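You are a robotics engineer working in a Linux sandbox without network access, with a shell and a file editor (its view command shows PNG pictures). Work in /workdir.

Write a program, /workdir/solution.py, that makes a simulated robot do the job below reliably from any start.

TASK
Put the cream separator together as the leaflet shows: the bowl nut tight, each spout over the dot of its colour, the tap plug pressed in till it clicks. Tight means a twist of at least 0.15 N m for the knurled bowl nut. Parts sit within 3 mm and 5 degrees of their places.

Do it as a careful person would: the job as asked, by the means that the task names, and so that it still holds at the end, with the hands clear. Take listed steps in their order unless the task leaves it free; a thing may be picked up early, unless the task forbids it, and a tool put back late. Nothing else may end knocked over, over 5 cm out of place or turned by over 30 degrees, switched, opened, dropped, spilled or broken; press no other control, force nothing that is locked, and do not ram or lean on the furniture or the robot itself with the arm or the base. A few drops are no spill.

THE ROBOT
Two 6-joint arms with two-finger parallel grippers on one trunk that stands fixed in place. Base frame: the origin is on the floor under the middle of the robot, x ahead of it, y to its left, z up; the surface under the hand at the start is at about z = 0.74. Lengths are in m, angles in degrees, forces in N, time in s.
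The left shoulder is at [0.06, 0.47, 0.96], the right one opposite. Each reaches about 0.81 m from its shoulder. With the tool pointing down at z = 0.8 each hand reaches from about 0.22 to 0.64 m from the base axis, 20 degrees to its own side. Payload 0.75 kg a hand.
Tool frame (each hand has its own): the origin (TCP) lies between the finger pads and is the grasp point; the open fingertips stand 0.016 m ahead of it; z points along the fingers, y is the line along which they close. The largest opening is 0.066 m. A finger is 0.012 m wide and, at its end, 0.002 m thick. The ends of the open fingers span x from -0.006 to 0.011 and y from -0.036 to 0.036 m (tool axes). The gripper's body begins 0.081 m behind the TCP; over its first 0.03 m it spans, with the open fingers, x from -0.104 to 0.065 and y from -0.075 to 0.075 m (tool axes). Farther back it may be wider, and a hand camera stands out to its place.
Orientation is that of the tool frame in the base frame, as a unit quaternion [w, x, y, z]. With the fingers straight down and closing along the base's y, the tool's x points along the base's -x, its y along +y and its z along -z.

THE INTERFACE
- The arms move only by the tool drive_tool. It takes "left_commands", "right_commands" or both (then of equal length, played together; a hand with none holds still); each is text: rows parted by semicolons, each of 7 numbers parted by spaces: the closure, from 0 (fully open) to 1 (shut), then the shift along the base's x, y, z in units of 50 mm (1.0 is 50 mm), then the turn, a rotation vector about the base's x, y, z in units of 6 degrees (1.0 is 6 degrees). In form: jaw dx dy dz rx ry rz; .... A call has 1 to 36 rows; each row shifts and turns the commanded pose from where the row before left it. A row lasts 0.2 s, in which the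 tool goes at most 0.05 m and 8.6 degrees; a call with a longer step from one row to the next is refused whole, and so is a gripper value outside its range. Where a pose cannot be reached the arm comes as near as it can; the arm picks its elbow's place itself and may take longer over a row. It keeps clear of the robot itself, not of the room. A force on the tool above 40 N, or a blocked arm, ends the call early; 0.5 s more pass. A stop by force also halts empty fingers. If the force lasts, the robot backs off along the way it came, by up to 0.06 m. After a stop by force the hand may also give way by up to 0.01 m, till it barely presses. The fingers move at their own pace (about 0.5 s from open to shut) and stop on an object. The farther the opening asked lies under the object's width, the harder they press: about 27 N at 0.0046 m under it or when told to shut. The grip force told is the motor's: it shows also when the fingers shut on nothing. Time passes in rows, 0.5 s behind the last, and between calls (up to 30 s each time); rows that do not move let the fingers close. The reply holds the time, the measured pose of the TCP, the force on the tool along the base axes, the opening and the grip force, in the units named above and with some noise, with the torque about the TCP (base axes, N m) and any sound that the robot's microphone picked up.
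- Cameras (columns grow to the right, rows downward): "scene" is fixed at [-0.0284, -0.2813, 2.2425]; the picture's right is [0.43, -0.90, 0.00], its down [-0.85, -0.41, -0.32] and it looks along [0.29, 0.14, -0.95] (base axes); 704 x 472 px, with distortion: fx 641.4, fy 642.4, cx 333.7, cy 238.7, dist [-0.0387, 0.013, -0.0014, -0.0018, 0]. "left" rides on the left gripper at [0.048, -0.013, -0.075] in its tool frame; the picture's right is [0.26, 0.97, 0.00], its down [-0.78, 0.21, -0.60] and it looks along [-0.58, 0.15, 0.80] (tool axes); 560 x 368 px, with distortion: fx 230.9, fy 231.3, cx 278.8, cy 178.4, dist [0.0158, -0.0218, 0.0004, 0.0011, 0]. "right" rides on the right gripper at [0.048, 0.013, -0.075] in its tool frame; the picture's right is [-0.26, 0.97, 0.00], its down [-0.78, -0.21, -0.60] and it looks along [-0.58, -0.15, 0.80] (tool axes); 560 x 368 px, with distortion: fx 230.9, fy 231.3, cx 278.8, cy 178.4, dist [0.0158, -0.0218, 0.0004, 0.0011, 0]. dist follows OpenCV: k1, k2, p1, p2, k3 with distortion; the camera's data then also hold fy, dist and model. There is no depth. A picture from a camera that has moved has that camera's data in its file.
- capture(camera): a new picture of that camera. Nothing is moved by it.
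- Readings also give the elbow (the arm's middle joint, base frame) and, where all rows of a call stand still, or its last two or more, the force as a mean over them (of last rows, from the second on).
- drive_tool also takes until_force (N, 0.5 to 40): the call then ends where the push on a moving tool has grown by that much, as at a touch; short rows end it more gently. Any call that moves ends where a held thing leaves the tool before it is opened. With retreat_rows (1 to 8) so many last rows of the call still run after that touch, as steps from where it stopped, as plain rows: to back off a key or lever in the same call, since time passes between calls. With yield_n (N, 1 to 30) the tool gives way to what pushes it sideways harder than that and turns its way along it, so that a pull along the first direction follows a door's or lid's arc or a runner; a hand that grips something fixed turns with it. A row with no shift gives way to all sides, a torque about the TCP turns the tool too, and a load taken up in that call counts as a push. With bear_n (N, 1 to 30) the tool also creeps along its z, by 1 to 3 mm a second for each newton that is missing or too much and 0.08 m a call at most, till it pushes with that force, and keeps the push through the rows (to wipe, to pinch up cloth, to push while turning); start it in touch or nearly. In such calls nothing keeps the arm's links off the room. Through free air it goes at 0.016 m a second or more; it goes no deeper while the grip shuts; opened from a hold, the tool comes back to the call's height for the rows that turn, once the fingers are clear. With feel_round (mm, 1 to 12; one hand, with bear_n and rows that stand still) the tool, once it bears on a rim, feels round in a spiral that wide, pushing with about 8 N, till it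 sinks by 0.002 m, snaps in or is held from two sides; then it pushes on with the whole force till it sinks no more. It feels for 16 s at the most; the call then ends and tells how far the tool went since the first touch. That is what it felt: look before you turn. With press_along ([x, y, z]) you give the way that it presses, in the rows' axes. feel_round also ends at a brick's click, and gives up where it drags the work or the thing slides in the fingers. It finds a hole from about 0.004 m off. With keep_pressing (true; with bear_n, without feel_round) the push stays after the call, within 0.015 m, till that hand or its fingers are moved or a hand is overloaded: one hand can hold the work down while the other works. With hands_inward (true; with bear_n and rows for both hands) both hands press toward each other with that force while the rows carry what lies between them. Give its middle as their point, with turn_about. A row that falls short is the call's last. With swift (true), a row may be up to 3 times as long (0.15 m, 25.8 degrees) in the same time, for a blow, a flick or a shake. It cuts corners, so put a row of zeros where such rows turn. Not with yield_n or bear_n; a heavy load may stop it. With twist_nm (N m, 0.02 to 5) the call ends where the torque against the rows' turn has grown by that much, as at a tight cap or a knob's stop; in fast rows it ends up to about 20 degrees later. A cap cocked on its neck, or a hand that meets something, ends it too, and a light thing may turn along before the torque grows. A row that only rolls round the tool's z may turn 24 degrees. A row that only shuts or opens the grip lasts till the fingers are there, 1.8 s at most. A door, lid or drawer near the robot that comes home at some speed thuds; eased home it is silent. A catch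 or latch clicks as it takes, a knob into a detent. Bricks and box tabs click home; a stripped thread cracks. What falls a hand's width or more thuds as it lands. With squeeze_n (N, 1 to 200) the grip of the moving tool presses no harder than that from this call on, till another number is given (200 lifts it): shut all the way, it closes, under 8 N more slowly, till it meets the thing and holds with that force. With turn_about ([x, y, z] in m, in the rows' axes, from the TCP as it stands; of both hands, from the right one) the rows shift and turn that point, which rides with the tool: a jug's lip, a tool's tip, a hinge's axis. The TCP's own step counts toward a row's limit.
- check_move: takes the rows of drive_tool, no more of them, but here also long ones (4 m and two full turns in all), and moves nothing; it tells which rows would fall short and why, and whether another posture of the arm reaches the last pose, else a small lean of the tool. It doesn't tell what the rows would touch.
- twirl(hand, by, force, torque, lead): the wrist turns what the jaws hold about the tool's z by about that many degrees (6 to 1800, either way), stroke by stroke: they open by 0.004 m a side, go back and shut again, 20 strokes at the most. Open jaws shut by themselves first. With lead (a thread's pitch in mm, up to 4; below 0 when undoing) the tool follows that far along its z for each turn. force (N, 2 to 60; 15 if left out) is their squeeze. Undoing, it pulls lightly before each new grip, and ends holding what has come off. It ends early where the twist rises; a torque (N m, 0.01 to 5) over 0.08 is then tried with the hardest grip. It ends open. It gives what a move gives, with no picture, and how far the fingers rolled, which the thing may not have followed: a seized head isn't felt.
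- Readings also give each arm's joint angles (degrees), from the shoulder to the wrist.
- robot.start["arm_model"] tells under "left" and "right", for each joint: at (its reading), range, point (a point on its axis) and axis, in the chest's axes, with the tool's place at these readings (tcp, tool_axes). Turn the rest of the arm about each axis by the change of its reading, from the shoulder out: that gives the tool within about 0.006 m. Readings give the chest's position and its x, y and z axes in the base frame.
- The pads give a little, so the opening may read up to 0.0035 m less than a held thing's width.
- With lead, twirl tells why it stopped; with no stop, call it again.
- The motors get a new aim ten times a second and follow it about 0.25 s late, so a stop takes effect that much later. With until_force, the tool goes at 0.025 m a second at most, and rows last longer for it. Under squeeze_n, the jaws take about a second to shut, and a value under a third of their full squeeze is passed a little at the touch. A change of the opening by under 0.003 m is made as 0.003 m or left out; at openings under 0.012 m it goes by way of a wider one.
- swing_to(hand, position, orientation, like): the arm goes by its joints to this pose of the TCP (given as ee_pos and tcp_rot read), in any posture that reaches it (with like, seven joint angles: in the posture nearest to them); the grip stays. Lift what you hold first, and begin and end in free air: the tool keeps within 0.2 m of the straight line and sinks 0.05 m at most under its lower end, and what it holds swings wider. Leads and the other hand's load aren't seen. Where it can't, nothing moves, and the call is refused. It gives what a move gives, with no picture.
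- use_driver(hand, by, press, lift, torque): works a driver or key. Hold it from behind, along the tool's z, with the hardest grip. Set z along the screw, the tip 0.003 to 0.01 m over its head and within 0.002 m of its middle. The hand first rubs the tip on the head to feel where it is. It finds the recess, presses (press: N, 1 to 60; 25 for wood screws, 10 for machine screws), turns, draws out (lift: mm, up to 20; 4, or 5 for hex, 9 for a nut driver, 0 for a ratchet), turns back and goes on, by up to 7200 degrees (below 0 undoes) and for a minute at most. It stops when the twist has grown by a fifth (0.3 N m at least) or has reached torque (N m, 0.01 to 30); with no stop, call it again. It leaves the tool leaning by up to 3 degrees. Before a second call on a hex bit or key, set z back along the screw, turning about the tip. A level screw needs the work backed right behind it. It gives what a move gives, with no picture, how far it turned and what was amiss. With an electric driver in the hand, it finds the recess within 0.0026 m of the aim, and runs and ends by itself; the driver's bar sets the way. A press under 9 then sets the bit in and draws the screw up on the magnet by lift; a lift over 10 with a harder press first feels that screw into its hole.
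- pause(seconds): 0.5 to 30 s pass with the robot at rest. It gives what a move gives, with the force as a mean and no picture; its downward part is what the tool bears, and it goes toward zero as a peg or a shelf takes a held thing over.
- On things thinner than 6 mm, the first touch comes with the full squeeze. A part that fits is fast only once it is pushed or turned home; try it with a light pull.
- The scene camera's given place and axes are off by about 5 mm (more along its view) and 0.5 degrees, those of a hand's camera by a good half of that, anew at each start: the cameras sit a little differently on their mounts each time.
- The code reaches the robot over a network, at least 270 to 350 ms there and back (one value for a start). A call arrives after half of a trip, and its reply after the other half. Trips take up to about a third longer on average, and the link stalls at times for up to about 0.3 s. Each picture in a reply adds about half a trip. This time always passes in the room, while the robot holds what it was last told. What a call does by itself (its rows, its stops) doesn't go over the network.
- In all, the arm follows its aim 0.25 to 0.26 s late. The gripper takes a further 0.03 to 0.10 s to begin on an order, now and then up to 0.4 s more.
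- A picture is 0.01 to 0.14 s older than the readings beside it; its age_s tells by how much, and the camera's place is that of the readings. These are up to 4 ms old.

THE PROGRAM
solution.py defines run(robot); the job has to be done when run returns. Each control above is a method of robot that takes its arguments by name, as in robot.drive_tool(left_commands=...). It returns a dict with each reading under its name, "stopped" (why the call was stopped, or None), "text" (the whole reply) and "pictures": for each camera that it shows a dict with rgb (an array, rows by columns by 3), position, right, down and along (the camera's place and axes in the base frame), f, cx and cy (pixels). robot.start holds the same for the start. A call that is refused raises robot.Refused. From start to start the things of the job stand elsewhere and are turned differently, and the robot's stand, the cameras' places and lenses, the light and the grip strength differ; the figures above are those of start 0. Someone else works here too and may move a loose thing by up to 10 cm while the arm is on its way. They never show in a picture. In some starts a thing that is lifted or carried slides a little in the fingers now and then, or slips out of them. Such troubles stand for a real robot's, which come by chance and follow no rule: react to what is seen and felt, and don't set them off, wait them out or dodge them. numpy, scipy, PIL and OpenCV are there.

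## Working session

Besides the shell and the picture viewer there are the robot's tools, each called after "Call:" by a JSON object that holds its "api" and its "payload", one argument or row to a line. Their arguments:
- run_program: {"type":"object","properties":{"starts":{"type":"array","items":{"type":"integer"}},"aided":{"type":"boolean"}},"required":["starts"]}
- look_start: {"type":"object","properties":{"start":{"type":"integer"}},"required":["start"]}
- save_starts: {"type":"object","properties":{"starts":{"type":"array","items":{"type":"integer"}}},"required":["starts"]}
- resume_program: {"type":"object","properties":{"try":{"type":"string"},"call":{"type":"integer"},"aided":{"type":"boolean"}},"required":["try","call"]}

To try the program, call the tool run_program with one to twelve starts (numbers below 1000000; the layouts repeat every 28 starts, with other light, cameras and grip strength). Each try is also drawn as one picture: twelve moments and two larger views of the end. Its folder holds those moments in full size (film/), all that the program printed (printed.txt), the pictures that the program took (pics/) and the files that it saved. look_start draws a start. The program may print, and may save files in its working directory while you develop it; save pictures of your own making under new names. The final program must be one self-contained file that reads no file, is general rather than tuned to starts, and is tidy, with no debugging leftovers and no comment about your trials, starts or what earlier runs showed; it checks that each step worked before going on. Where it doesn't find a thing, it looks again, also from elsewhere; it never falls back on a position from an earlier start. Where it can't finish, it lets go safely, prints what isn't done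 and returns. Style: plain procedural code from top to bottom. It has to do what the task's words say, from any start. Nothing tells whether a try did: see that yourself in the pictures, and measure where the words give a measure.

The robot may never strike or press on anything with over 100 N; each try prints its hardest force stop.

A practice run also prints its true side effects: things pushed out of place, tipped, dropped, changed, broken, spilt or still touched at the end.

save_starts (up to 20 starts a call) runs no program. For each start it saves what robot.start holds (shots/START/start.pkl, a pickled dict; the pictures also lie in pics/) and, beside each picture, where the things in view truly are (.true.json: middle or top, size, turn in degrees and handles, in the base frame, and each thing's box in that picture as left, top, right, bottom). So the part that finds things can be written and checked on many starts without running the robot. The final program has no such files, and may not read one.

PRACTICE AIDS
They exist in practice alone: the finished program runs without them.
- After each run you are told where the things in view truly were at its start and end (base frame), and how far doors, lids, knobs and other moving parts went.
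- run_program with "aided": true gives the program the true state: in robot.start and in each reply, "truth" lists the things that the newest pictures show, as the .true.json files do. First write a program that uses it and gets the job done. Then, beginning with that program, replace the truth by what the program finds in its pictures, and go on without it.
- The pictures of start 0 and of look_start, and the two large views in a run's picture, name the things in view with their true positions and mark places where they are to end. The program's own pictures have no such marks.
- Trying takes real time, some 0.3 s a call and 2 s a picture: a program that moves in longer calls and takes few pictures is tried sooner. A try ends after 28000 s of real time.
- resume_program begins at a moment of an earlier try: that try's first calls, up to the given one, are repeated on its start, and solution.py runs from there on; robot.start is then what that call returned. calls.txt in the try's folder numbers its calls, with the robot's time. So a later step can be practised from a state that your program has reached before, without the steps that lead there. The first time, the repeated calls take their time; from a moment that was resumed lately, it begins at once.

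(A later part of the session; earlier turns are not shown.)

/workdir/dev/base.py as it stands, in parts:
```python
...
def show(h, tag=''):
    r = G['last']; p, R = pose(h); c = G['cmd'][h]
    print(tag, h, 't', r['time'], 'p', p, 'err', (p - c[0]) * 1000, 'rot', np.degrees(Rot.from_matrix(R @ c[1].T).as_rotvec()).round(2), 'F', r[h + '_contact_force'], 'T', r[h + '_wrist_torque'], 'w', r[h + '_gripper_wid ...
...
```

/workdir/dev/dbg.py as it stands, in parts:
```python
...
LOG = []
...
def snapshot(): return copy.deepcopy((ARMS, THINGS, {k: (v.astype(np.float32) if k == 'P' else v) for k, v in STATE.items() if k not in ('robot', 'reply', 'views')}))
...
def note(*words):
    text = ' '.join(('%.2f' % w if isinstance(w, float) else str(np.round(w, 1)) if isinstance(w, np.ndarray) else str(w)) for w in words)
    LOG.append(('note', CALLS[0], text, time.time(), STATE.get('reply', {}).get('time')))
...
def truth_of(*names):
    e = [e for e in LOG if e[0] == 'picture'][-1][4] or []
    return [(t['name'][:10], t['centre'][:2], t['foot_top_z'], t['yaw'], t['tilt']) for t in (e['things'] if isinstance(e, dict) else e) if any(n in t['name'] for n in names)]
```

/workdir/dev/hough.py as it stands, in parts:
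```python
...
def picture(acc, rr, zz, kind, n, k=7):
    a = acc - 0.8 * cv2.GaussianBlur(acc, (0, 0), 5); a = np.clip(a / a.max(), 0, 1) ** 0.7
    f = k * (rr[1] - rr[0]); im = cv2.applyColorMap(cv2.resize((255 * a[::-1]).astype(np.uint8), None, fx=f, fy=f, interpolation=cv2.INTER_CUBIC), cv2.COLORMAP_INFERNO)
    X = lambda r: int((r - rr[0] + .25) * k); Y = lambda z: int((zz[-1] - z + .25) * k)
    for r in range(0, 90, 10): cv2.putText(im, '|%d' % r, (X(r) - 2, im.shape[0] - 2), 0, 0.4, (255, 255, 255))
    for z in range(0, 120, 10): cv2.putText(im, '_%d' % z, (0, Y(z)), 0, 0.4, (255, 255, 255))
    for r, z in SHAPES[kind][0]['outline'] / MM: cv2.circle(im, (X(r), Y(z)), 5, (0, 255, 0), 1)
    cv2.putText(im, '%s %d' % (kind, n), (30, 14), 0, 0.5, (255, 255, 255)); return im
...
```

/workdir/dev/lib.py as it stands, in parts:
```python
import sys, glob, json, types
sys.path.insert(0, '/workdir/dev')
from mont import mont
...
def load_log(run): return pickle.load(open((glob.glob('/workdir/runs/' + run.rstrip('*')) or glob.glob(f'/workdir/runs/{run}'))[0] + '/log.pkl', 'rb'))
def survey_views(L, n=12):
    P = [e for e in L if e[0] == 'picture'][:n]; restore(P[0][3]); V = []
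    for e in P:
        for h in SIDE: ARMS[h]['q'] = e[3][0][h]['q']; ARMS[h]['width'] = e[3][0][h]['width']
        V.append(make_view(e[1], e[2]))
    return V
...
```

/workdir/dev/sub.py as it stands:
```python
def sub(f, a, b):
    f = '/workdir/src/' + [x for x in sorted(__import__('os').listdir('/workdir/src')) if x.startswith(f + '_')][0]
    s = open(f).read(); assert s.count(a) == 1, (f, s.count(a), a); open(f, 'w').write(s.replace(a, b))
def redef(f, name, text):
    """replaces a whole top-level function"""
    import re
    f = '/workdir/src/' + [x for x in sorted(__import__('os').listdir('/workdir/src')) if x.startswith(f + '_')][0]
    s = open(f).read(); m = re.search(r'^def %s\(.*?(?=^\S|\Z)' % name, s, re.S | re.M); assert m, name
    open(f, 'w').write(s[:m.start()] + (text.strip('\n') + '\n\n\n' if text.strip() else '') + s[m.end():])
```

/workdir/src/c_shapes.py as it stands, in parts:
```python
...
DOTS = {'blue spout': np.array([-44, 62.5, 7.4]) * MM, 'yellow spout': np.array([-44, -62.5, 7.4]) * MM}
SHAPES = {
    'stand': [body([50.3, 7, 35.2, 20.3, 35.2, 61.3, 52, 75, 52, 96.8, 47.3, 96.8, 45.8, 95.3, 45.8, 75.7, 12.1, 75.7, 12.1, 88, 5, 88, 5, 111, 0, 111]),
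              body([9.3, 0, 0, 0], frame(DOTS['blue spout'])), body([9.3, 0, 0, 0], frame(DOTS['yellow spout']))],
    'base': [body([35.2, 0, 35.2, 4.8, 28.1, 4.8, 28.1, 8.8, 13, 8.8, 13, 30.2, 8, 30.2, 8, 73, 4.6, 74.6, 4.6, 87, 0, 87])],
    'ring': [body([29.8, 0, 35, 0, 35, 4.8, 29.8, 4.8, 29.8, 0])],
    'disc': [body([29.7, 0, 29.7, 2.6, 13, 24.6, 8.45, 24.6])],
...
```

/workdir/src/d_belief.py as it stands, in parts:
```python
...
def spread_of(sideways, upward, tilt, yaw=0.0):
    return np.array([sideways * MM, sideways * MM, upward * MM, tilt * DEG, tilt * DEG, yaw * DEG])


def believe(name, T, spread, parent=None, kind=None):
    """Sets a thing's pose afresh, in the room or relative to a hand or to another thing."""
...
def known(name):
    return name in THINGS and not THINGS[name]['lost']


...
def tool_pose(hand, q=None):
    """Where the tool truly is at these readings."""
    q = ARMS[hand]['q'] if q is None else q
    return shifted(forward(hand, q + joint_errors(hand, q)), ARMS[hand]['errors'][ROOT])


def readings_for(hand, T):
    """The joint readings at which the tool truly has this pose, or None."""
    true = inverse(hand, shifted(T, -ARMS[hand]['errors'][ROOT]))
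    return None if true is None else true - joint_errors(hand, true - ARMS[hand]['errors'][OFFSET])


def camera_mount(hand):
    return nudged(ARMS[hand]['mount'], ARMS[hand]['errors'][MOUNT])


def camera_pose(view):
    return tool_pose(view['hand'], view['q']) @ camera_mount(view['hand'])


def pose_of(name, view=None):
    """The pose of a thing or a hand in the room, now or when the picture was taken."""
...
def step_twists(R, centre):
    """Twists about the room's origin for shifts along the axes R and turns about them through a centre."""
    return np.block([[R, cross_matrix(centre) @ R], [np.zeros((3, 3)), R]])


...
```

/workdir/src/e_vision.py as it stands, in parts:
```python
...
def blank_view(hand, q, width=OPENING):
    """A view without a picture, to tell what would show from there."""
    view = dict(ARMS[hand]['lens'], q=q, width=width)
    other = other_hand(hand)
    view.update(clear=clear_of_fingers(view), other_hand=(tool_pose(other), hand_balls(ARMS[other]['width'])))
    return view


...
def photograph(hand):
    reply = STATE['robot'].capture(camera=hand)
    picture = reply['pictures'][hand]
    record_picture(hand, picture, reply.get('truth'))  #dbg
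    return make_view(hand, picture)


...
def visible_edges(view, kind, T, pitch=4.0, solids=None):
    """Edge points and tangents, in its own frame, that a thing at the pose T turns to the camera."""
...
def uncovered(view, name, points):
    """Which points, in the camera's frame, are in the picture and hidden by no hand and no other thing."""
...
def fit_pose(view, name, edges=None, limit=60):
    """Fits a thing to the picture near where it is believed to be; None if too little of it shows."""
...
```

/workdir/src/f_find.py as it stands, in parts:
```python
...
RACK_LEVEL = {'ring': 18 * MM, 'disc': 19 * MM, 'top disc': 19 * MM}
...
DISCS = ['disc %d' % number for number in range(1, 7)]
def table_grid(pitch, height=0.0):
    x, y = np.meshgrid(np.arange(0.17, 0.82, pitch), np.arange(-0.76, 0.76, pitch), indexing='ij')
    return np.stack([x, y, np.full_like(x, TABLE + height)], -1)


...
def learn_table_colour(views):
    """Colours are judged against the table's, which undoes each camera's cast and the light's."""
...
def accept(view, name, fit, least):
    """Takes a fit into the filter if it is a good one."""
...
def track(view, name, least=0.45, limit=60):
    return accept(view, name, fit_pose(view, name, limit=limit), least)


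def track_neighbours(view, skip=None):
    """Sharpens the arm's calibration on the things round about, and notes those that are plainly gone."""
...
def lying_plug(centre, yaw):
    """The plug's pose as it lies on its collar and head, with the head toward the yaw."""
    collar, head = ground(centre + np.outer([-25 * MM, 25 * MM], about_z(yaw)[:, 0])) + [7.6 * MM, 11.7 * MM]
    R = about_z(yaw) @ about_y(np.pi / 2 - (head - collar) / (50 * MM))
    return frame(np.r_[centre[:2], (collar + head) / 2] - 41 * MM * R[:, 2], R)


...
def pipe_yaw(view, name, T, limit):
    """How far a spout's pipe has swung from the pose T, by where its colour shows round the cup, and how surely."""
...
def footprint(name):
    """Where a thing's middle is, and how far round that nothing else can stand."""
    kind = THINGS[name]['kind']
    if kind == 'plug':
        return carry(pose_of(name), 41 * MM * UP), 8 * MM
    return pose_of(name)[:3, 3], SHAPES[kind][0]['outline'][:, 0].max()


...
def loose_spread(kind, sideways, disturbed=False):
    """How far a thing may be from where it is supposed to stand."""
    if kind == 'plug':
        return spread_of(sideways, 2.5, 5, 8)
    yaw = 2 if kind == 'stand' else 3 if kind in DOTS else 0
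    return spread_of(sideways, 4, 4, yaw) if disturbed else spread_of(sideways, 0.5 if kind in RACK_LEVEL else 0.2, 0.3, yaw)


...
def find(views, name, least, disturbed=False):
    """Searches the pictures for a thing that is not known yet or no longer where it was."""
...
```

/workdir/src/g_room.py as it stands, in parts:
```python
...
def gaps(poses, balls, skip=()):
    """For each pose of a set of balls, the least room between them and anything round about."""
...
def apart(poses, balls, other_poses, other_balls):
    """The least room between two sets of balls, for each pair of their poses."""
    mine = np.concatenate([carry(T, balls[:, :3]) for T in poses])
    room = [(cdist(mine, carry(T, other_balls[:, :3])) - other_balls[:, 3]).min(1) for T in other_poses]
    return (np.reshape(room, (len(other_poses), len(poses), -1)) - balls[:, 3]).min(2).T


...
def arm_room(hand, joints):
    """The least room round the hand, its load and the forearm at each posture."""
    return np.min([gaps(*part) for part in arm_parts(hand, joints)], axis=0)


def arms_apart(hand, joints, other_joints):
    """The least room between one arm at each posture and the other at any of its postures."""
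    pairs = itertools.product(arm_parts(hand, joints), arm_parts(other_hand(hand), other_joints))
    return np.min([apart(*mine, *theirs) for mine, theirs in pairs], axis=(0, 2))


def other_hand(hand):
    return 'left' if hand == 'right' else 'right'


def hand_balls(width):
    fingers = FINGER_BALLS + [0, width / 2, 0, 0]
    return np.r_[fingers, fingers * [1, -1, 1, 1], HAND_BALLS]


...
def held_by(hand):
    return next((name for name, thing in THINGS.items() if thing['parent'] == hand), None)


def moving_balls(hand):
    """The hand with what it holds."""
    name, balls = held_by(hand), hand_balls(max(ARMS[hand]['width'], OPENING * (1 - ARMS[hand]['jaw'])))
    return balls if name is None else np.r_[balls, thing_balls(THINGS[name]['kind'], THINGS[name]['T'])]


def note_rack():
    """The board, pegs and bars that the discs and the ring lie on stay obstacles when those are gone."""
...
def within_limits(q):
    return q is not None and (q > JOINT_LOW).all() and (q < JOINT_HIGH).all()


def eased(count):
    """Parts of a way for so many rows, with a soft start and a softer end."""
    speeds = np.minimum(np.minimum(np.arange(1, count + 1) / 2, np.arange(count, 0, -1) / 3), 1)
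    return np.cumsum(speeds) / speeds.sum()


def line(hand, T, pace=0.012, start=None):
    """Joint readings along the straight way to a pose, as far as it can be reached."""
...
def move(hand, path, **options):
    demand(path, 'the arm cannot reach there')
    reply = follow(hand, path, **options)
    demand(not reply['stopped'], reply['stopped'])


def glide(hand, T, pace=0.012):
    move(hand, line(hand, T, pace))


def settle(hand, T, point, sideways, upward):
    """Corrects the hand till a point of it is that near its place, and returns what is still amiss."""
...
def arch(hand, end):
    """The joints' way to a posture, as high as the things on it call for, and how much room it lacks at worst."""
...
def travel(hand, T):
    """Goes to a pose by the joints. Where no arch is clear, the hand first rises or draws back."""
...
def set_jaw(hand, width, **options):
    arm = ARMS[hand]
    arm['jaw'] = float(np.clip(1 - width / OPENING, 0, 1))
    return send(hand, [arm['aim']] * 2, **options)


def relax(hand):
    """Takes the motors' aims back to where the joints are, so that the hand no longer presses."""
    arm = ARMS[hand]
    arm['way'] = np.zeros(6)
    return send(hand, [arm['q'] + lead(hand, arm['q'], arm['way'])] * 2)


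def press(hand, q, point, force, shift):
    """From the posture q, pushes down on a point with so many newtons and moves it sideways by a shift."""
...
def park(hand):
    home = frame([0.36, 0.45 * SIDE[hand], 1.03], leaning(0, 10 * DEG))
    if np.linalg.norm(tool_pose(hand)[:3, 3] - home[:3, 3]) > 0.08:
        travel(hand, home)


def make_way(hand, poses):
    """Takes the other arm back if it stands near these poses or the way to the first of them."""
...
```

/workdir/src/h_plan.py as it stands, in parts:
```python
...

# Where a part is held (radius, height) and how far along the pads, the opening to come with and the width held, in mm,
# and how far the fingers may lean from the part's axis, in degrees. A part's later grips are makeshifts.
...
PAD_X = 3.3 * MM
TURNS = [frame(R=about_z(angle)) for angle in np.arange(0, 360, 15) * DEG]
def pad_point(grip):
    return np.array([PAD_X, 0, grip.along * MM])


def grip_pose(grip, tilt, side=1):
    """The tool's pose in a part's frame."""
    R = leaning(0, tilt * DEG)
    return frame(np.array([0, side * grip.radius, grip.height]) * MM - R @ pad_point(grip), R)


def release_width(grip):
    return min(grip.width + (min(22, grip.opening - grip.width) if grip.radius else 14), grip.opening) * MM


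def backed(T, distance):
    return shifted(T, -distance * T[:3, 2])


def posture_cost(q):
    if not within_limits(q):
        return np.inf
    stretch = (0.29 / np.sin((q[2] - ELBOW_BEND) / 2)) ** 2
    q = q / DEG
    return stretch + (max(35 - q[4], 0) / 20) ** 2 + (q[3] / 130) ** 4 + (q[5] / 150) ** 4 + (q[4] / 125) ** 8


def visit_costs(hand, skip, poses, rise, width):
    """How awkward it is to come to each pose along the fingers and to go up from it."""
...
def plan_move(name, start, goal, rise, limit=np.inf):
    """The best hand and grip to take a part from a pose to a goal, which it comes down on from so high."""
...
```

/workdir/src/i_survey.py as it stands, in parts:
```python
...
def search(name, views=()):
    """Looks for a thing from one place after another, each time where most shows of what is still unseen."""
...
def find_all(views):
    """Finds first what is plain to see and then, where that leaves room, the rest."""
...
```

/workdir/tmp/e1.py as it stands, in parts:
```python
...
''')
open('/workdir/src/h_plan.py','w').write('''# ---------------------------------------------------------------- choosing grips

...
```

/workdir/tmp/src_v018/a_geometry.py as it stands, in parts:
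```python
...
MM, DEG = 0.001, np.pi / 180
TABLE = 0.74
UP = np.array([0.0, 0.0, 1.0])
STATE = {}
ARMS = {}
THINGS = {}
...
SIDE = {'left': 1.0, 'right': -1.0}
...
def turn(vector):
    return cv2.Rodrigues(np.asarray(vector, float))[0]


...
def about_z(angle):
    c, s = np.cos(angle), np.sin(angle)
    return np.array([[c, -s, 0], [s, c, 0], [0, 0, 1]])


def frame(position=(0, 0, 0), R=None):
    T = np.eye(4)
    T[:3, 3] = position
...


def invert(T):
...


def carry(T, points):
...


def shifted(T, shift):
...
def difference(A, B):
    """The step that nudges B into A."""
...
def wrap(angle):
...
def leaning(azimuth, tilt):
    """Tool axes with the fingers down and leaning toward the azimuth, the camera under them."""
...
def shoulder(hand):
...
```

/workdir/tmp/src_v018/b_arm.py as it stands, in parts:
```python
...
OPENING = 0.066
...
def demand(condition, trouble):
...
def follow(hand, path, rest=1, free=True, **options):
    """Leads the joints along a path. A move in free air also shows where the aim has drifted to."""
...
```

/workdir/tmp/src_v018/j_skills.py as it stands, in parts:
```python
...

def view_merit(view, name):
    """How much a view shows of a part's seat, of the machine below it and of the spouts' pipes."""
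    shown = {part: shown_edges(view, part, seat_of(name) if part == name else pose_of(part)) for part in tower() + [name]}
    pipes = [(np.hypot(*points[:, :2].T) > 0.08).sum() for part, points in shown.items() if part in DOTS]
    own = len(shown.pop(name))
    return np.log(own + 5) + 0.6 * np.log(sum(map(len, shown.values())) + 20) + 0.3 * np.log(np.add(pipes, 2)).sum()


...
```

```bash
cd /workdir && python - <<'EOF'
import re
s=open('src/h_plan.py').read()
a=s.index('# Where a part is held'); b=s.index('PAD_X =')
s=s[:a]+'''# Where a part is held (radius, height) and how far along the pads; the opening to come with, to hold and to let go, in mm;
# and how far the fingers may lean from the part's axis, in degrees. A part's later grips are makeshifts.
Grip = collections.namedtuple('Grip', 'radius height along opening width release tilts', defaults=[range(0, 66, 5)])
DISC_GRIPS = [Grip(0, 1.5, 10, 66, 59, 66), Grip(0, 1.5, 14.5, 66, 59, 66, range(0, 26, 5))]
GRIPS = {'base': [Grip(0, 52, 4, 46, 15.6, 30)], 'ring': [Grip(32.4, 6.5, 11.5, 17, 5.3, 12.8)],
         'disc': DISC_GRIPS, 'top disc': DISC_GRIPS, 'hood': [Grip(0, 62, 10, 58, 32.4, 46)], 'nut': [Grip(0, 8, 11, 52, 28.4, 42)],
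         'blue spout': [Grip(48.9, 54, 11, 26, 6.2, 28)], 'yellow spout': [Grip(48.9, 33, 6, 26, 6.2, 28)],
         'chamber': [Grip(48.9, 37, 6, 26, 6.2, 28)], 'float': [Grip(0, 21, 10, 34, 13.8, 26, range(0, 31, 5))],
         'tank': [Grip(78.1, 69, 4, 24, 3.8, 26)],
         'plug': [Grip(0, 73, 9, 40, 23.4, 37, range(30, 151, 10)), Grip(0, 45, 11, 26, 10.1, 22, range(80, 151, 10)),
                  Grip(0, 27, 11, 26, 10.1, 22, range(50, 151, 10))]}
'''+s[b:]
s=re.sub(r'def release_width\(grip\):\n.*?\n\n\n','',s,flags=re.S).replace('release_width(grip)','grip.release * MM')
open('src/h_plan.py','w').write(s)
EOF
rm src/j_skills.py src/k_nut.py src/m_job.py
cat > src/j_watch.py <<'EOF'
# ---------------------------------------------------------------- watching the machine

# What a part goes onto; how high over the table its foot is when it is home, when it clears the machine,
# when it begins to fit and when it is let go; and how far off centre it may then be. All in mm.
Seat = collections.namedtuple('Seat', 'onto home clear entry release slack')
SEATS = {'base': Seat('stand', 88, 126, 112, 89, 2.5), 'ring': Seat('base', 92.8, 187, 99, 97, 1.2),
         **{name: Seat('base', 98 + 4 * index, 187, 151, 110 + 4 * index, 3) for index, name in enumerate(DISCS)},
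         'top disc': Seat('base', 122, 187, 151, 130, 3), 'hood': Seat('base', 97.8, 187, 128, 99, 2.5),
         'nut': Seat('base', 173, 189, 175, 172.5, 1.2), 'blue spout': Seat('stand', 89, 190, 97, 90.5, 2.5),
         'yellow spout': Seat('blue spout', 139, 190, 147, 140.5, 2.5), 'chamber': Seat('yellow spout', 173, 194, 181, 174.5, 2.5),
         'float': Seat('chamber', 184, 230, 190, 187, 1.8), 'tank': Seat('chamber', 211, 234, 219, 212.5, 2.5),
         'plug': Seat('tank', 223, 305, 237, 229, 2.5)}


def seat_of(name, height=None):
    """A part's pose when it is home, or straight above that."""
    stand, seat = pose_of('stand'), SEATS[name]
    place = np.r_[pose_of(seat.onto)[:2, 3], stand[2, 3] + (seat.home if height is None else height) * MM]
    return frame(place, stand[:3, :3] @ about_z(np.arctan2(DOTS[name][1], DOTS[name][0]) if name in DOTS else 0))


def misfit(name):
    """How far a part is from home: sideways and upward in mm, tilted and turned in degrees."""
    T = invert(seat_of(name)) @ pose_of(name)
    turned = np.arctan2(T[1, 0], T[0, 0]) if name in DOTS else 0
    return np.array([np.hypot(*T[:2, 3]) / MM, T[2, 3] / MM, np.arccos(min(T[2, 2], 1)) / DEG, turned / DEG])


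def mounted(name):
    return known(name) and THINGS[name]['parent'] == 'stand'


def tower():
    """The stand and those parts on it that may still show."""
    parts = [name for name in SEATS if mounted(name)]
    cups = [name for name in parts if SEATS[name].onto not in ('stand', 'base') or name in DOTS]
    return ['stand'] + (cups if len(cups) > 1 else [name for name in parts if name == 'base' or name in parts[-2:]])


def shown_edges(view, name, T):
    """The edge points of a thing at the pose T that a view would show, in the thing's own frame."""
    seen = invert(camera_pose(view)) @ T
    points = visible_edges(view, THINGS[name]['kind'], seen, 8.0)[0]
    return points[uncovered(view, name, carry(seen, points))]


def view_merit(view, name, pipes):
    """How much a view shows of a part's seat, of the machine below it and, by this weight, of the spouts' pipes."""
    shown = {part: shown_edges(view, part, seat_of(name) if part == name and not mounted(name) else pose_of(part))
             for part in tower() + [name]}
    piping = [(np.hypot(*points[:, :2].T) > 0.08).sum() * (2 if part == name else 1) for part, points in shown.items() if part in DOTS]
    own = len(shown.pop(name))
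    return np.log(own + 5) + 0.6 * np.log(sum(map(len, shown.values())) + 20) + pipes * np.log(np.add(piping, 2)).sum()


def take_post(hand, middle, size, merit, busy=()):
    """Sends a hand where its view of a place has most merit, clear of the other hand and its poses of work."""
    other = other_hand(hand)
    busy_joints = [ARMS[other]['q']] + [q for q in (readings_for(other, T) for T in busy) if q is not None]
    ahead = np.arctan2(*(middle - shoulder(hand))[1::-1])
    target = carry(camera_mount(hand), (0.17 + size) * np.array([0, -0.24, 0.97]))
    posts = [tool_pose(hand)] if ARMS[hand]['jaw'] == 0 else []
    stays, ARMS[hand]['jaw'], choices = len(posts), 0.0, []
    for azimuth, tilt in itertools.product(np.array([0, -25, 25, -55, 55]) * DEG, np.array([42, 26, 10]) * DEG):
        R = leaning(ahead + azimuth, tilt)
        posts.append(frame(middle - R @ target, R))
    for index, T in enumerate(posts):
        q = readings_for(hand, T)
        if posture_cost(q) < np.inf and arm_room(hand, [q])[0] > 0.02 and arms_apart(hand, [q], busy_joints)[0] > 0.026:
            view = blank_view(hand, q)
            view['other_hand'] = (busy[0] if busy else tool_pose(other)), view['other_hand'][1]
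            choices.append((merit(view) - 0.15 * posture_cost(q) + 0.35 * (index < stays), index))
    for _, index in sorted(choices, reverse=True):
        if index < stays:
            return
        if arch(hand, readings_for(hand, posts[index]))[1] < 6 * MM:
            note('post', hand, index, len(choices))  #dbg
            return travel(hand, posts[index])
    note('no post', hand)  #dbg
    park(hand)


def face_seat(hand, name, busy=()):
    size = max(footprint(name)[1], footprint(SEATS[name].onto)[1])
    take_post(hand, seat_of(name)[:3, 3] + 0.02 * UP, size, lambda view: view_merit(view, name), busy)


def loosen(name, spread, pivot=None):
    """Allows for a thing having shifted by so much, and turned about a point, since it was last seen."""
    thing = THINGS[name]
    steps = np.eye(6) if pivot is None else step_twists(np.eye(3), pivot - thing['T'][:3, 3])
    STATE['P'][np.ix_(thing['slot'], thing['slot'])] += steps * np.square(spread) @ steps.T


def hunt(view, name, pivot, least=0.4):
    """Fits a thing that may have shifted and tipped about a point by more than a single fit would find."""
    thing, start = THINGS[name], THINGS[name]['T']
    loosen(name, np.r_[np.full(3, 3 * MM), np.full(3, 2.5 * DEG)], pivot)
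    best = -np.inf, start
    for tip in [(0, 0)] + [(a * size, b * size) for size in (5, 11) for a, b in ((0, 1), (0, -1), (1, 0), (-1, 0))]:
        thing['T'] = frame(pivot, turn(np.r_[tip, 0] * DEG)) @ frame(-pivot) @ start
        fit = fit_pose(view, name)
        if fit is not None and fit['shown'] > 0.2:
            best = max(best, (fit['quality'] - 0.006 * np.hypot(*tip), thing['T']), key=lambda trial: trial[0])
    thing['T'] = best[1] if best[0] > least else start
    return track(view, name, least)


def view_machine(hand, skip=None):
    """Takes a picture and measures in it what shows of the machine."""
    view = photograph(hand)
    fits = [track(view, name) for name in tower() if name != skip]
    view['fits'] = [f and round(float(f['quality']), 2) for f in fits]  #dbg
    return view


def watch(hand, name):
    """Measures a part against the machine in one picture."""
    before = misfit(name)  #dbg
    view = view_machine(hand, name)
    fit = track(view, name, 0.4)
    note('watch', hand[0], name, fit and fit['quality'], view['fits'], before, misfit(name))  #dbg
    return fit


EOF
python - <<'EOF'
import sys; sys.path.insert(0,'/workdir/dev')
from sub import *
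redef('j','view_merit','''
def pipe_merit(view, name):
    points = shown_edges(view, name, pose_of(name))
    return np.log((np.hypot(points[:, 0], points[:, 1]) > 0.08).sum() + 2) + 0.5 * np.log(len(points) + 5)


def seat_merit(view, name):
    """How much a view shows of a part's seat, of the machine below it and of the spouts' pipes."""
    below = sum(len(shown_edges(view, part, pose_of(part))) for part in tower() if part != name)
    pipes = sum(pipe_merit(view, spout) for spout in DOTS if mounted(spout))
    return np.log(len(shown_edges(view, name, seat_of(name))) + 5) + 0.6 * np.log(below + 20) + 0.2 * pipes
''')
sub('j','view_merit(view, name), busy','seat_merit(view, name), busy')
EOF
cat > src/k_handle.py <<'EOF'
# ---------------------------------------------------------------- taking and setting down

def adopt(name, parent):
    believe(name, invert(pose_of(parent)) @ pose_of(name), np.zeros(6), parent)


def holds(hand, grip):
    return 0.3 * grip.width < ARMS[hand]['width'] / MM < grip.width + 3


def sight(hand, name):
    """Measures how the part lies in the hand, and what shows of the machine behind it."""
    thing, view = THINGS[name], photograph(hand)
    pad = pad_point(thing['grip'])
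    before = thing['T']  #dbg
    demand(holds(hand, thing['grip']), 'it has slipped out')
    loosen(name, np.r_[np.full(3, 0.7 * MM), np.full(3, 1 * DEG)], pad)
    fit = fit_pose(view, name)
    if fit is not None and fit['quality'] > 0.9 * thing['clarity'] and fit['surprise'] < 20:
        fit = accept(view, name, fit, 0.35)
    else:
        fit = hunt(view, name, pad, 0.35)
    demand(fit, 'it does not show in the hand')
    thing['clarity'] = fit['quality']
    fits = [track(view, other) for other in tower()]
    note('sight', name, fit['quality'], 'moved', difference(thing['T'], before) / np.repeat([MM, DEG], 3), [f and round(float(f['quality']), 2) for f in fits], 'w', ARMS[hand]['width'] / MM)  #dbg


def missing():
    return [name for name in SEATS if name in THINGS and THINGS[name]['lost']]


def look_at(hand, name):
    """Measures a part that is about to be gripped, or finds it gone."""
    view = photograph(hand)
    track_neighbours(view, name)
    loosen(name, loose_spread(THINGS[name]['kind'], 2))
    before = pose_of(name)  #dbg
    fit = track(view, name)
    note('take look', name, fit and fit['quality'], difference(pose_of(name), before) / np.repeat([MM, DEG], 3))  #dbg
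    THINGS[name]['lost'] = not fit
    demand(not missing(), 'a part is no longer where it was')


def draw_out(hand, rise):
    """Moves what the hand holds sideways, where something overhangs it."""
    T, balls, best = shifted(tool_pose(hand), 6 * MM * UP), moving_balls(hand), (-np.inf, None)
    for slide in [np.zeros(3)] + [size * way[:3, 0] for size in (0.03, 0.06) for way in TURNS[::2]]:
        parts = np.linspace(0.2, 1, 5)[:, None]
        poses = [shifted(T, shift) for shift in np.r_[parts * slide, slide + parts * rise * UP]]
        if all(within_limits(readings_for(hand, pose)) for pose in poses):
            merit = np.minimum(gaps(poses, balls), 4 * MM).sum() - 0.08 * np.linalg.norm(slide)
            best = max(best, (merit, slide), key=lambda choice: choice[0])
    if np.any(best[1]):
        note('draw out', best[1] / MM)  #dbg
        glide(hand, T, 0.006)
        glide(hand, shifted(T, best[1]), 0.006)


def take(name, plan):
    """Looks at a part from near by, grips it and lifts it."""
    hand, grip, thing = plan['hand'], plan['grip'], THINGS[name]
    pad, T = pad_point(grip), pose_of(name) @ plan['pick']
    rise = (SEATS[name].clear - SEATS[name].home) * MM if mounted(name) else 0.05
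    ARMS[hand]['jaw'] = 1 - grip.opening * MM / OPENING
    make_way(hand, [backed(T, 0.055), T, shifted(T, rise * UP)])
    travel(hand, backed(T, 0.055))
    look_at(hand, name)
    glide(hand, backed(pose_of(name) @ plan['pick'], 0.025))
    look_at(hand, name)
    T = pose_of(name) @ plan['pick']
    settle(hand, backed(T, 0.025), pad, 2.5 * MM, 4 * MM)
    glide(hand, T, 0.008)
    settle(hand, T, pad, 1.3 * MM, 1.3 * MM)
    amiss = carry(T, pad) - carry(tool_pose(hand), pad)  #dbg
    set_jaw(hand, 0)
    note('closed', amiss / MM, 'after', (carry(T, pad) - carry(tool_pose(hand), pad)) / MM, 'width', ARMS[hand]['width'] / MM, ARMS[hand]['squeeze'])  #dbg
    thing.update(grip=grip, clarity=np.inf, origin=thing['origin'] if mounted(name) else pose_of(name))
    adopt(name, hand)
    demand(holds(hand, grip), 'the grip missed it')
    thing['T'][1, 3] -= carry(thing['T'], carry(plan['pick'], pad))[1]
    if name == 'plug':
        draw_out(hand, rise)
    glide(hand, shifted(tool_pose(hand), rise * UP), 0.01)


def tool_for(name, goal, place):
    """The tool's pose that brings the held part to a goal, about as planned."""
    in_hand = THINGS[name]['T']
    M = place[:3, :3] @ in_hand[:3, :3]
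    yaw = 0 if name in DOTS else np.arctan2(M[1, 0] - M[0, 1], M[0, 0] + M[1, 1])
    return goal @ frame(R=about_z(yaw)) @ invert(in_hand)


def sink(hand, T):
    """Goes down slowly to a pose, making up for any sideways error first."""
    level = shifted(T, (tool_pose(hand)[2, 3] - T[2, 3]) * UP)
    move(hand, line(hand, level)[-1:] + line(hand, T, 0.004, level), free=False)


def way_off(T, grip):
    return shifted(T, 0.045 * UP) if grip.radius else backed(T, 0.05)


def let_go(name, parent):
    hand, grip = THINGS[name]['parent'], THINGS[name]['grip']
    adopt(name, parent)
    set_jaw(hand, grip.release * MM)
    glide(hand, way_off(tool_pose(hand), grip), 0.01)


def put(name, plan):
    """Brings the held part over the machine and lowers it. Where it meets an edge, it goes up and is aimed afresh."""
    hand, grip, seat = plan['hand'], plan['grip'], SEATS[name]
    watcher = other_hand(hand)
    over = lambda height: tool_for(name, seat_of(name, height), plan['place'])
    sight(hand, name)
    make_way(hand, [over(seat.clear + 6)])
    travel(hand, over(seat.clear + 6))
    sight(hand, name)
    face_seat(watcher, name, [over(height) for height in np.linspace(seat.release, seat.clear, 5)] + [way_off(over(seat.release), grip)])
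    watch(watcher, name)
    if seat.clear - seat.entry > 25:
        glide(hand, over(seat.clear))
    first = max(seat.entry - 4, seat.release)
    for attempt in range(10):
        glide(hand, over(seat.entry + 4), 0.008)
        if attempt % 3 == 0:
            sight(hand, name)
        watch(watcher, name)
        for height in np.linspace(first, seat.release, int(np.ceil((first - seat.release) / 12)) + 1):
            sink(hand, over(height))
            note('down to', height - seat.home, difference(pose_of(name), seat_of(name))[:3] / MM, STATE['reply'][hand + '_contact_force'])  #dbg
            if misfit(name)[1] + seat.home > height + 2.5:
                break
        demand(holds(hand, grip), 'it has slipped out')
        loosen(name, np.r_[np.full(3, 0.4 * MM), np.full(3, 0.7 * DEG)], pad_point(grip))
        watch(watcher, name)
        off, above, tilt, turned = misfit(name)
        if above + seat.home < seat.release + 3 and off < seat.slack and tilt < 3 and abs(turned) < 2 + attempt:
            return
    raise RuntimeError('it does not go in')


def press_plug(hand):
    """Presses the held plug straight down, harder by steps, till it clicks."""
    q, head, shift = ARMS[hand]['q'], carry(pose_of('plug'), 0.074 * UP), np.zeros(3)
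    for force in range(4, 41, 4):
        if 'snap' in STATE['heard'] or 'click' in STATE['heard']:
            return relax(hand)
        reply = press(hand, q, head, force, shift)
        astray = (carry(pose_of('plug'), 0.074 * UP) - head) * [1, 1, 0]
        shift -= astray
        note('press', force, misfit('plug'), astray / MM, reply[hand + '_contact_force'], reply['stopped'], STATE['heard'])  #dbg
        demand(not reply['stopped'], reply['stopped'])
    raise RuntimeError('it does not click')


def set_down(name, goal, place):
    """Sets the held part down on the table."""
    hand = THINGS[name]['parent']
    over = lambda height: tool_for(name, shifted(goal, height * UP), place)
    make_way(hand, [over(0.05), over(0)])
    travel(hand, over(0.05))
    track_neighbours(photograph(hand))
    glide(hand, over(8 * MM))
    sink(hand, over(0))
    relax(hand)
    let_go(name, None)
    believe(name, goal, loose_spread(THINGS[name]['kind'], 3))


def put_back(name):
    """Takes the held part up and back to where it came from."""
    thing = THINGS[name]
    hand, off = thing['parent'], pose_of(name)[:3, 3] - seat_of(name, SEATS[name].clear + 6)[:3, 3]
    if np.hypot(*off[:2]) < 0.03 and off[2] < 0:
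        glide(hand, shifted(tool_pose(hand), -off[2] * UP), 0.008)
    places = [way @ invert(thing['T']) for way in (TURNS[:1] if name in DOTS else TURNS)]
    costs = visit_costs(hand, [name], [thing['origin'] @ place for place in places], 0.05, thing['grip'].release * MM)
    set_down(name, thing['origin'], places[costs.argmin()])


def plan_fitting(name, start, limit=np.inf):
    """A move that brings a part home from a pose, once all that goes before it is home."""
    seat, earlier = SEATS[name], list(SEATS)[:list(SEATS).index(name)]
    waiting = {other: THINGS[other]['T'] for other in earlier if known(other) and not mounted(other)}
    for other in waiting:
        THINGS[other]['T'] = seat_of(other)
    plan = plan_move(name, start, seat_of(name, seat.release), (seat.clear - seat.release) * MM, limit)
    for other, T in waiting.items():
        THINGS[other]['T'] = T
    return plan


def free_spots(name):
    """Empty places on the table, first those that both hands reach best."""
    spots = table_grid(0.02).reshape(-1, 3)
    spots = spots[(np.abs(spots - pose_of('stand')[:3, 3] - [0.03, 0, 0]) < [0.19, 0.4, 1]).all(1)]
    radius = 0.055 if name == 'plug' else 0.125 if name in DOTS else footprint(name)[1] + 0.02
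    angles = np.arange(16) * np.pi / 8
    probes = np.concatenate([np.c_[r * np.cos(angles), r * np.sin(angles), np.full(16, z), np.zeros(16)]
                             for r in (0.1 * radius, 0.55 * radius, radius) for z in (0.006, 0.03, 0.06)])
    spots = spots[gaps([frame(spot) for spot in spots], probes, [name]) > 5.5 * MM]
    chosen = []
    for spot in sorted(spots, key=lambda spot: max(np.linalg.norm(spot - shoulder(hand)) for hand in SIDE)):
        if all(np.linalg.norm(spot - other) > 0.055 for other in chosen):
            chosen.append(spot)
    return chosen


def plan_relay(name, limit):
    """A move to a place on the table from which a part goes home more easily, if there is one."""
    goals = [THINGS[name]['origin']] if THINGS[name]['kind'] in RACK_LEVEL and 'origin' in THINGS[name] else []
    for spot, yaw in itertools.product(free_spots(name)[:8], np.arange(4) * np.pi / 2 if name == 'plug' or name in DOTS else [0]):
        goals.append(lying_plug(spot, yaw) if name == 'plug' else frame(spot, about_z(yaw)))
    best = None
    for count, goal in enumerate(goals):
        onward = plan_fitting(name, goal, limit - 1)
        plan = onward and plan_move(name, pose_of(name), goal, 0.05, 2 * (limit - onward['cost']))
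        if plan:
            best, limit = dict(plan, goal=goal), onward['cost'] + 0.5 * plan['cost']
            best['onward'] = onward['cost']  #dbg
        if best and limit < 3 + count / 4:
            break
    return best


def bring_within_reach(name):
    """Moves a part to another place on the table if it is hard to bring home from where it lies."""
    direct = plan_fitting(name, pose_of(name))
    plan = None if direct and direct['cost'] < 6.5 else plan_relay(name, direct['cost'] if direct else np.inf)
    if plan:
        note('relay', name, plan['hand'], plan['tilt'], plan['grip'].height, plan['cost'], plan['onward'], plan['goal'][:3, 3] / MM)  #dbg
        take(name, plan)
        THINGS[name]['origin'] = plan['goal']
        sight(plan['hand'], name)
        set_down(name, plan['goal'], plan['place'])


EOF
cat > src/l_check.py <<'EOF'
# ---------------------------------------------------------------- checking and setting right

def is_home(name):
    off, above, tilt, _ = misfit(name)
    limits = (2.3, 1.4, 2.3) if name == 'ring' else (2.8, 2, 3)
    return mounted(name) and (np.abs([off, above, tilt]) < limits).all()


def inspect(name, hands):
    """Measures a part that has been let go on the machine, from both sides where there is any doubt."""
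    believe(name, invert(pose_of('stand')) @ seat_of(name), spread_of(1.5, 1.5, 1.5, 4 if name in DOTS else 0), 'stand')
    for spout in filter(mounted, DOTS):
        loosen(spout, spread_of(0.4, 0, 0, 3))
    seen = False
    for hand in hands:
        face_seat(hand, name)
        view = view_machine(hand, name)
        fit = track(view, name) or hunt(view, name, THINGS[name]['T'][:3, 3])
        seen = seen or fit is not None
        note('inspect', hand[0], name, fit and fit['quality'], view['fits'], misfit(name))  #dbg
        if seen and is_home(name):
            break
    THINGS[name]['lost'] = not seen


def pipe_shows(fit):
    return fit is not None and len(fit['outlying']) > 14 and fit['outlying'].mean() > 0.5


def see_pipe(hand, name):
    """Measures a spout's turn in one picture, helped by its colour where it has swung far."""
    view, thing = view_machine(hand, name), THINGS[name]
    start = thing['T']
    loosen(name, spread_of(0, 0, 0, 3))
    swung, sureness = pipe_yaw(view, name, pose_of(name), 100)
    for yaw in [swung, 0] if sureness > 0.55 else [0]:
        thing['T'] = start @ frame(R=about_z(yaw))
        fit = fit_pose(view, name)
        note('pipe', hand[0], name, yaw / DEG, float(sureness), fit and (round(float(fit['quality']), 2), len(fit['outlying']), round(float(fit['outlying'].sum()), 1)))  #dbg
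        if pipe_shows(fit) and accept(view, name, fit, 0.4):
            note('turned', name, misfit(name))  #dbg
            return True
    return False


def measure_spout(name):
    """How many degrees a spout is off its dot. It is looked at first from the side that it points to."""
    hands = sorted(SIDE, key=lambda hand: -SIDE[hand] * DOTS[name][1])
    for hand, reach in itertools.product(hands, (None, 0.03, 0.11)):
        if reach:
            middle = carry(pose_of(name), [0.06, 0, 0.03])
            take_post(hand, middle, reach, lambda view: pipe_merit(view, name))
        if (reach or pipe_merit(blank_view(hand, ARMS[hand]['q'], ARMS[hand]['width']), name) > 4.7) and see_pipe(hand, name):
            return misfit(name)[3]
    raise RuntimeError('the pipe of the %s does not show' % name)


def orbit(hand, axis, grip, start, end, drop=0.0, pace=8 * DEG, **options):
    """Leads a grip round an upright axis from one angle to another."""
    parts = eased(int(abs(end - start) / pace) + 2)
    path = [readings_for(hand, axis @ frame(-part * drop * UP, about_z(start + part * (end - start))) @ grip) for part in parts]
    demand(all(q is not None for q in path), 'the arm cannot reach there')
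    return follow(hand, path, **options)


def turn_spout(name):
    """Takes a spout's pipe loosely between the fingers and leads it toward its dot."""
    axis, turned, best = seat_of(name), misfit(name)[3] * DEG, (np.inf,)
    for hand, tilt, aside, step in itertools.product(SIDE, range(0, 81, 10), (0, -30, 30), (40 * DEG, 15 * DEG)):
        R = leaning(np.pi + aside * DEG, tilt * DEG)
        fork = frame(carry(SHAPES[name][1]['place'], 0.104 * UP) - R @ [PAD_X, 0, 8 * MM], R)
        end = turned - np.clip(turned, -step, step)
        poses = [axis @ frame(R=about_z(yaw)) @ fork for yaw in np.linspace(turned, end, 3)]
        cost = visit_costs(hand, [name], poses, 0.005, 0.045).max() + abs(aside) / 20 + abs(end) / (10 * DEG)
        best = min(best, (cost, hand, fork, end), key=lambda choice: choice[0])
    demand(best[0] < np.inf, 'no hand reaches the pipe of the ' + name)
    _, hand, fork, end = best
    T = axis @ frame(R=about_z(turned)) @ fork
    note('turn spout', name, hand, turned / DEG, end / DEG, best[0])  #dbg
    ARMS[hand]['jaw'] = 1 - 0.045 / OPENING
    make_way(hand, [backed(T, 0.045), T, axis @ frame(R=about_z(end)) @ fork])
    travel(hand, backed(T, 0.045))
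    see_pipe(hand, name)
    axis, turned = seat_of(name), misfit(name)[3] * DEG
    glide(hand, axis @ frame(R=about_z(turned)) @ fork, 0.008)
    set_jaw(hand, 0.022)
    reply = orbit(hand, axis, fork, turned, end - np.sign(turned) * 1.6 * DEG, pace=2 * DEG, free=False)
    demand(not reply['stopped'], reply['stopped'])
    set_jaw(hand, 0.045)
    THINGS[name]['T'] = THINGS[name]['T'] @ frame(R=about_z(end - turned))
    glide(hand, backed(tool_pose(hand), 0.045), 0.01)


def set_spouts():
    """Turns the spouts that are on the machine over their dots, the lower one first."""
    for attempt in range(8):
        astray = [name for name in DOTS if mounted(name) and abs(measure_spout(name)) > 2.6 + 0.2 * attempt]
        if not astray:
            return
        turn_spout(astray[0])
    raise RuntimeError('a spout stays off its dot')


EOF
cat > src/m_nut.py <<'EOF'
# ---------------------------------------------------------------- the nut

PITCH = 1.5 * MM
TWIST = 0.3
BOWL_GRIP = Grip(0, 43, 12, 66, 55, 66, (-85, -75, -65, -55, 55, 65, 75))
NUT_GRIP = Grip(0, 9.5, 11, 42, 28.4, 42, range(-50, 51, 10))


def nut_gap():
    """How far the nut still is over the hood."""
    return (invert(pose_of('hood')) @ pose_of('nut'))[2, 3] - SHAPES['hood'][0]['outline'][-1, 1]


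def plan_strokes():
    """Grips for one hand to hold the bowl still and for the other to turn the nut far at a go."""
    best = {'merit': -np.inf}
    bowl, nut = pose_of('hood'), pose_of('hood') @ frame(68 * MM * UP)
    holds = [way @ grip_pose(BOWL_GRIP, tilt) for tilt in BOWL_GRIP.tilts for way in TURNS]
    for hand in SIDE:
        hold_costs = visit_costs(other_hand(hand), ['hood', 'nut'], [bowl @ hold for hold in holds], 0.01, OPENING)
        able = [index for index in hold_costs.argsort()[:30] if hold_costs[index] < np.inf]
        for tilt in NUT_GRIP.tilts if able else ():
            grips = [way @ grip_pose(NUT_GRIP, tilt) for way in TURNS[::-1]]
            poses = [nut @ grip for grip in grips]
            room = apart(poses, hand_balls(NUT_GRIP.release * MM), [bowl @ holds[index] for index in able], hand_balls(OPENING))
            costs = np.where(room > 0, 2 * np.exp(-np.maximum(room, 0) / (5 * MM)), np.inf) + hold_costs[able]
            costs += visit_costs(hand, ['hood', 'nut'], poses, 0.01, NUT_GRIP.release * MM)[:, None]
            worst = costs
            for steps in range(1, 11):
                worst = np.maximum(worst, np.roll(costs, -steps, 0))
                first, hold = np.unravel_index(worst.argmin(), worst.shape)
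                merit = np.log(steps) - 0.3 * worst.min() - abs(tilt - 5) / 80
                if merit > best['merit']:
                    joints = np.array([readings_for(hand, poses[(first + step) % len(poses)]) for step in range(steps + 1)])
                    if np.abs(np.diff(joints, axis=0)).max() < 40 * DEG:
                        best = {'merit': merit, 'hand': hand, 'grip': grips[first], 'stroke': steps * 15 * DEG, 'hold': holds[able[hold]]}
                        best['tilt'] = tilt, BOWL_GRIP.tilts[able[hold] // 24], round(float(worst.min()), 1)  #dbg
    demand('hand' in best, 'the hands cannot reach it together')
    return best


def straddle_bowl(hand, hold):
    """Lays the fingers on the hood's cone, and returns the arm's posture there."""
    T = pose_of('hood') @ hold
    ARMS[hand]['jaw'] = 0.0
    make_way(hand, [backed(T, 0.06), T])
    travel(hand, backed(T, 0.06))
    watch(hand, 'nut')
    T = pose_of('hood') @ hold
    glide(hand, T, 0.008)
    settle(hand, T, pad_point(BOWL_GRIP), 1 * MM, 1.3 * MM)
    set_jaw(hand, BOWL_GRIP.width * MM)
    return ARMS[hand]['q']


def nut_axis():
    return seat_of('nut', misfit('nut')[1] + SEATS['nut'].home)


def stroke_nut(hand, grip, stroke):
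    """Grips the nut, turns it on till the stroke ends or the twist rises, and goes back. Tells whether it rose."""
    axis, drop = nut_axis(), PITCH * stroke / (2 * np.pi)
    settle(hand, axis @ grip, pad_point(NUT_GRIP), 1.2 * MM, 1.3 * MM)
    set_jaw(hand, 0)
    demand(holds(hand, NUT_GRIP), 'the grip missed it')
    reply = orbit(hand, axis, grip, 0, -stroke, drop, 7 * DEG, free=False, twist_nm=TWIST)
    turned = wrap(difference(tool_pose(hand), axis @ grip)[5] + stroke / 2) - stroke / 2
    note('stroke', turned / DEG, 'gap', nut_gap() / MM, 'torque', reply[hand + '_wrist_torque'][2], 'w', ARMS[hand]['width'] / MM, 'hold', ARMS[other_hand(hand)]['width'] / MM, ARMS[other_hand(hand)]['squeeze'], reply['stopped'], STATE['heard'])  #dbg
    relax(hand)
    set_jaw(hand, NUT_GRIP.release * MM)
    drop = min(-drop * turned / stroke, max(nut_gap(), 0))
    THINGS['nut']['T'] = shifted(THINGS['nut']['T'], -drop * UP)
    loosen('nut', spread_of(0.1, 0.5, 0.1))
    back = orbit(hand, axis, grip, turned, 0, drop)
    demand(not back['stopped'], back['stopped'])
    return bool(reply['stopped'])


def tighten():
    """One hand bears down on the bowl, which would spin, while the other runs the nut down till its twist rises."""
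    plan = plan_strokes()
    hand, helper = plan['hand'], other_hand(plan['hand'])
    note('strokes', hand, plan['tilt'], plan['stroke'] / DEG, plan['merit'])  #dbg
    posture = straddle_bowl(helper, plan['hold'])
    bear = lambda force: press(helper, posture, carry(pose_of('hood'), 0.037 * UP), force, np.zeros(3))
    bear(8)
    ARMS[hand]['jaw'] = 1 - NUT_GRIP.opening * MM / OPENING
    travel(hand, backed(nut_axis() @ plan['grip'], 0.04))
    watch(hand, 'nut')
    glide(hand, nut_axis() @ plan['grip'], 0.008)
    force, stops = 8, 0
    for count in range(int(12 * 2 * np.pi / plan['stroke'])):
        stops = stops + 1 if stroke_nut(hand, plan['grip'], plan['stroke']) else 0
        if count % 3 == 2 or nut_gap() < 1.5 * MM or stops:
            watch(helper, 'nut')
            note(truth_of('nut', 'hood'))  #dbg
        if stops > 1:
            break
        if nut_gap() < 1 * MM and not stops:
            force = min(max(force + 2 * plan['stroke'], 16), 28)
            bear(force)
    glide(hand, backed(tool_pose(hand), 0.045), 0.01)
    watch(hand, 'nut')
    park(hand)
    relax(helper)
    set_jaw(helper, OPENING)
    glide(helper, backed(tool_pose(helper), 0.06), 0.01)
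    watch(helper, 'nut')
    demand(nut_gap() < 1 * MM, 'it does not run down')
    demand(stops > 1, 'its twist does not rise')


EOF
cat > src/n_job.py <<'EOF'
# ---------------------------------------------------------------- the job

def find_missing():
    for name in missing():
        demand(search(name), 'the %s is nowhere to be seen' % name)


def fit_part(name):
    """One try at bringing a part home from where it is."""
    if THINGS[name]['parent'] == 'stand':
        inspect(name, SIDE)
        if is_home(name) and name != 'plug':
            return
    find_missing()
    if not mounted(name):
        bring_within_reach(name)
    plan = plan_fitting(name, pose_of(name))
    demand(plan, 'no hand can bring it home')
    note('plan', name, plan['hand'], int(plan['tilt']), plan['cost'])  #dbg
    take(name, plan)
    STATE['heard'] = ''
    put(name, plan)
    if name == 'plug':
        press_plug(plan['hand'])
    let_go(name, 'stand')
    inspect(name, (other_hand(plan['hand']), plan['hand']))
    demand(is_home(name), 'it does not sit right')


def lay_out_plug():
    """The cups will be in the way later, so a plug that lies badly is moved before they go on."""
    find_missing()
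    bring_within_reach('plug')


def draw_back(hand):
    """Opens an empty hand a little and takes it out of any tight place."""
    if arm_room(hand, [ARMS[hand]['q']])[0] < 15 * MM or ARMS[hand]['jaw'] == 1:
        set_jaw(hand, max(ARMS[hand]['width'] + 0.012, 0.02))
        T = tool_pose(hand)
        ways = [line(hand, goal, 0.008) for goal in (backed(T, 0.06), shifted(T, 0.06 * UP))]
        move(hand, max(filter(None, ways), key=lambda way: np.minimum(arm_room(hand, way), 10 * MM).mean(), default=None))


def free_hands():
    """Empties the hands after a try that went wrong."""
    for hand in SIDE:
        relax(hand)
    for hand in sorted(SIDE, key=lambda hand: -tool_pose(hand)[2, 3]):
        name = held_by(hand)
        if name and holds(hand, THINGS[name]['grip']):
            put_back(name)
            continue
        if name:
            over_machine = np.linalg.norm((pose_of(name) - pose_of('stand'))[:2, 3]) < 0.04
            adopt(name, 'stand' if over_machine else None)
            THINGS[name]['lost'] = True
        draw_back(hand)


def persist(step, *names):
    """Does a step; where that goes wrong, it frees the hands and tries again."""
    for attempt in range(6):
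        try:
            if attempt:
                free_hands()
            return step(*names)
        except Exception as error:
            trouble = error
            import traceback; note('TROUBLE', step.__name__, names, str(error), '' if isinstance(error, RuntimeError) else traceback.format_exc()); print(step.__name__, *names, error)  #dbg
            photograph('left'); photograph('right')  #dbg
    raise trouble


EOF
cat > dev/t26.py <<'EOF'
# plans of all parts on logged surveys
exec(open('/workdir/dev/lib.py').read())
for run in sys.argv[2:]:
    L=load_log(run); V=survey_views(L,max(12,len([e for e in L if e[0]=='picture'])-1) if run.startswith('019') else 12); THINGS.clear(); STATE['P']=STATE['P'][:50,:50]; STATE['rack']=[]; LOG.clear(); learn_table_colour(V[:12])
    find_all(V); note_rack(); pickle.dump(snapshot(),open('/workdir/tmp/snap_%s.pkl'%run.split('start')[1],'wb'))
    print(run,[n for n in THINGS if not known(n)],'z',np.round([(pose_of(n)[2,3]-TABLE)/MM for n in ('stand','tank','hood')],1),flush=True)
EOF
(python dev/t26.py x 018_start{0,2,5,7,8,13,15,17,18,23,24,27} > tmp/o1 2>&1 & python dev/t26.py x 019_start{3,4,6,9,10,11,12,14,16,19,25,26} > tmp/o2 2>&1; wait); cat tmp/o1 tmp/o2 | cut -c1-200
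```

```text
018_start0 [] z [0.  0.  0.1]
018_start2 [] z [0.1 0.1 0.2]
018_start5 [] z [0.1 0.  0.1]
018_start7 ['holder'] z [ 0.  -0.   0.1]
018_start8 [] z [0.1 0.  0.1]
018_start13 [] z [0.1 0.  0.1]
018_start15 [] z [0.  0.  0.1]
018_start17 ['plug'] z [0.  0.  0.1]
018_start18 [] z [0.1 0.  0.1]
018_start23 [] z [0.  0.1 0.2]
018_start24 [] z [ 0.  -0.   0.1]
018_start27 [] z [0.  0.1 0.1]
019_start3 [] z [0.1 0.  0.1]
019_start4 [] z [ 0.2 -0.   0.2]
019_start6 [] z [0.1 0.1 0.1]
019_start9 [] z [0.1 0.  0.1]
019_start10 [] z [0.  0.  0.1]
019_start11 [] z [0.  0.2 0.1]
019_start12 [] z [0.  0.  0.2]
019_start14 [] z [ 0.  -0.   0.1]
019_start16 [] z [ 0.  -0.   0.2]
019_start19 [] z [ 0.1 -0.   0.1]
019_start25 [] z [0.  0.  0.2]
019_start26 ['plug'] z [0.2 0.1 0.2]
```

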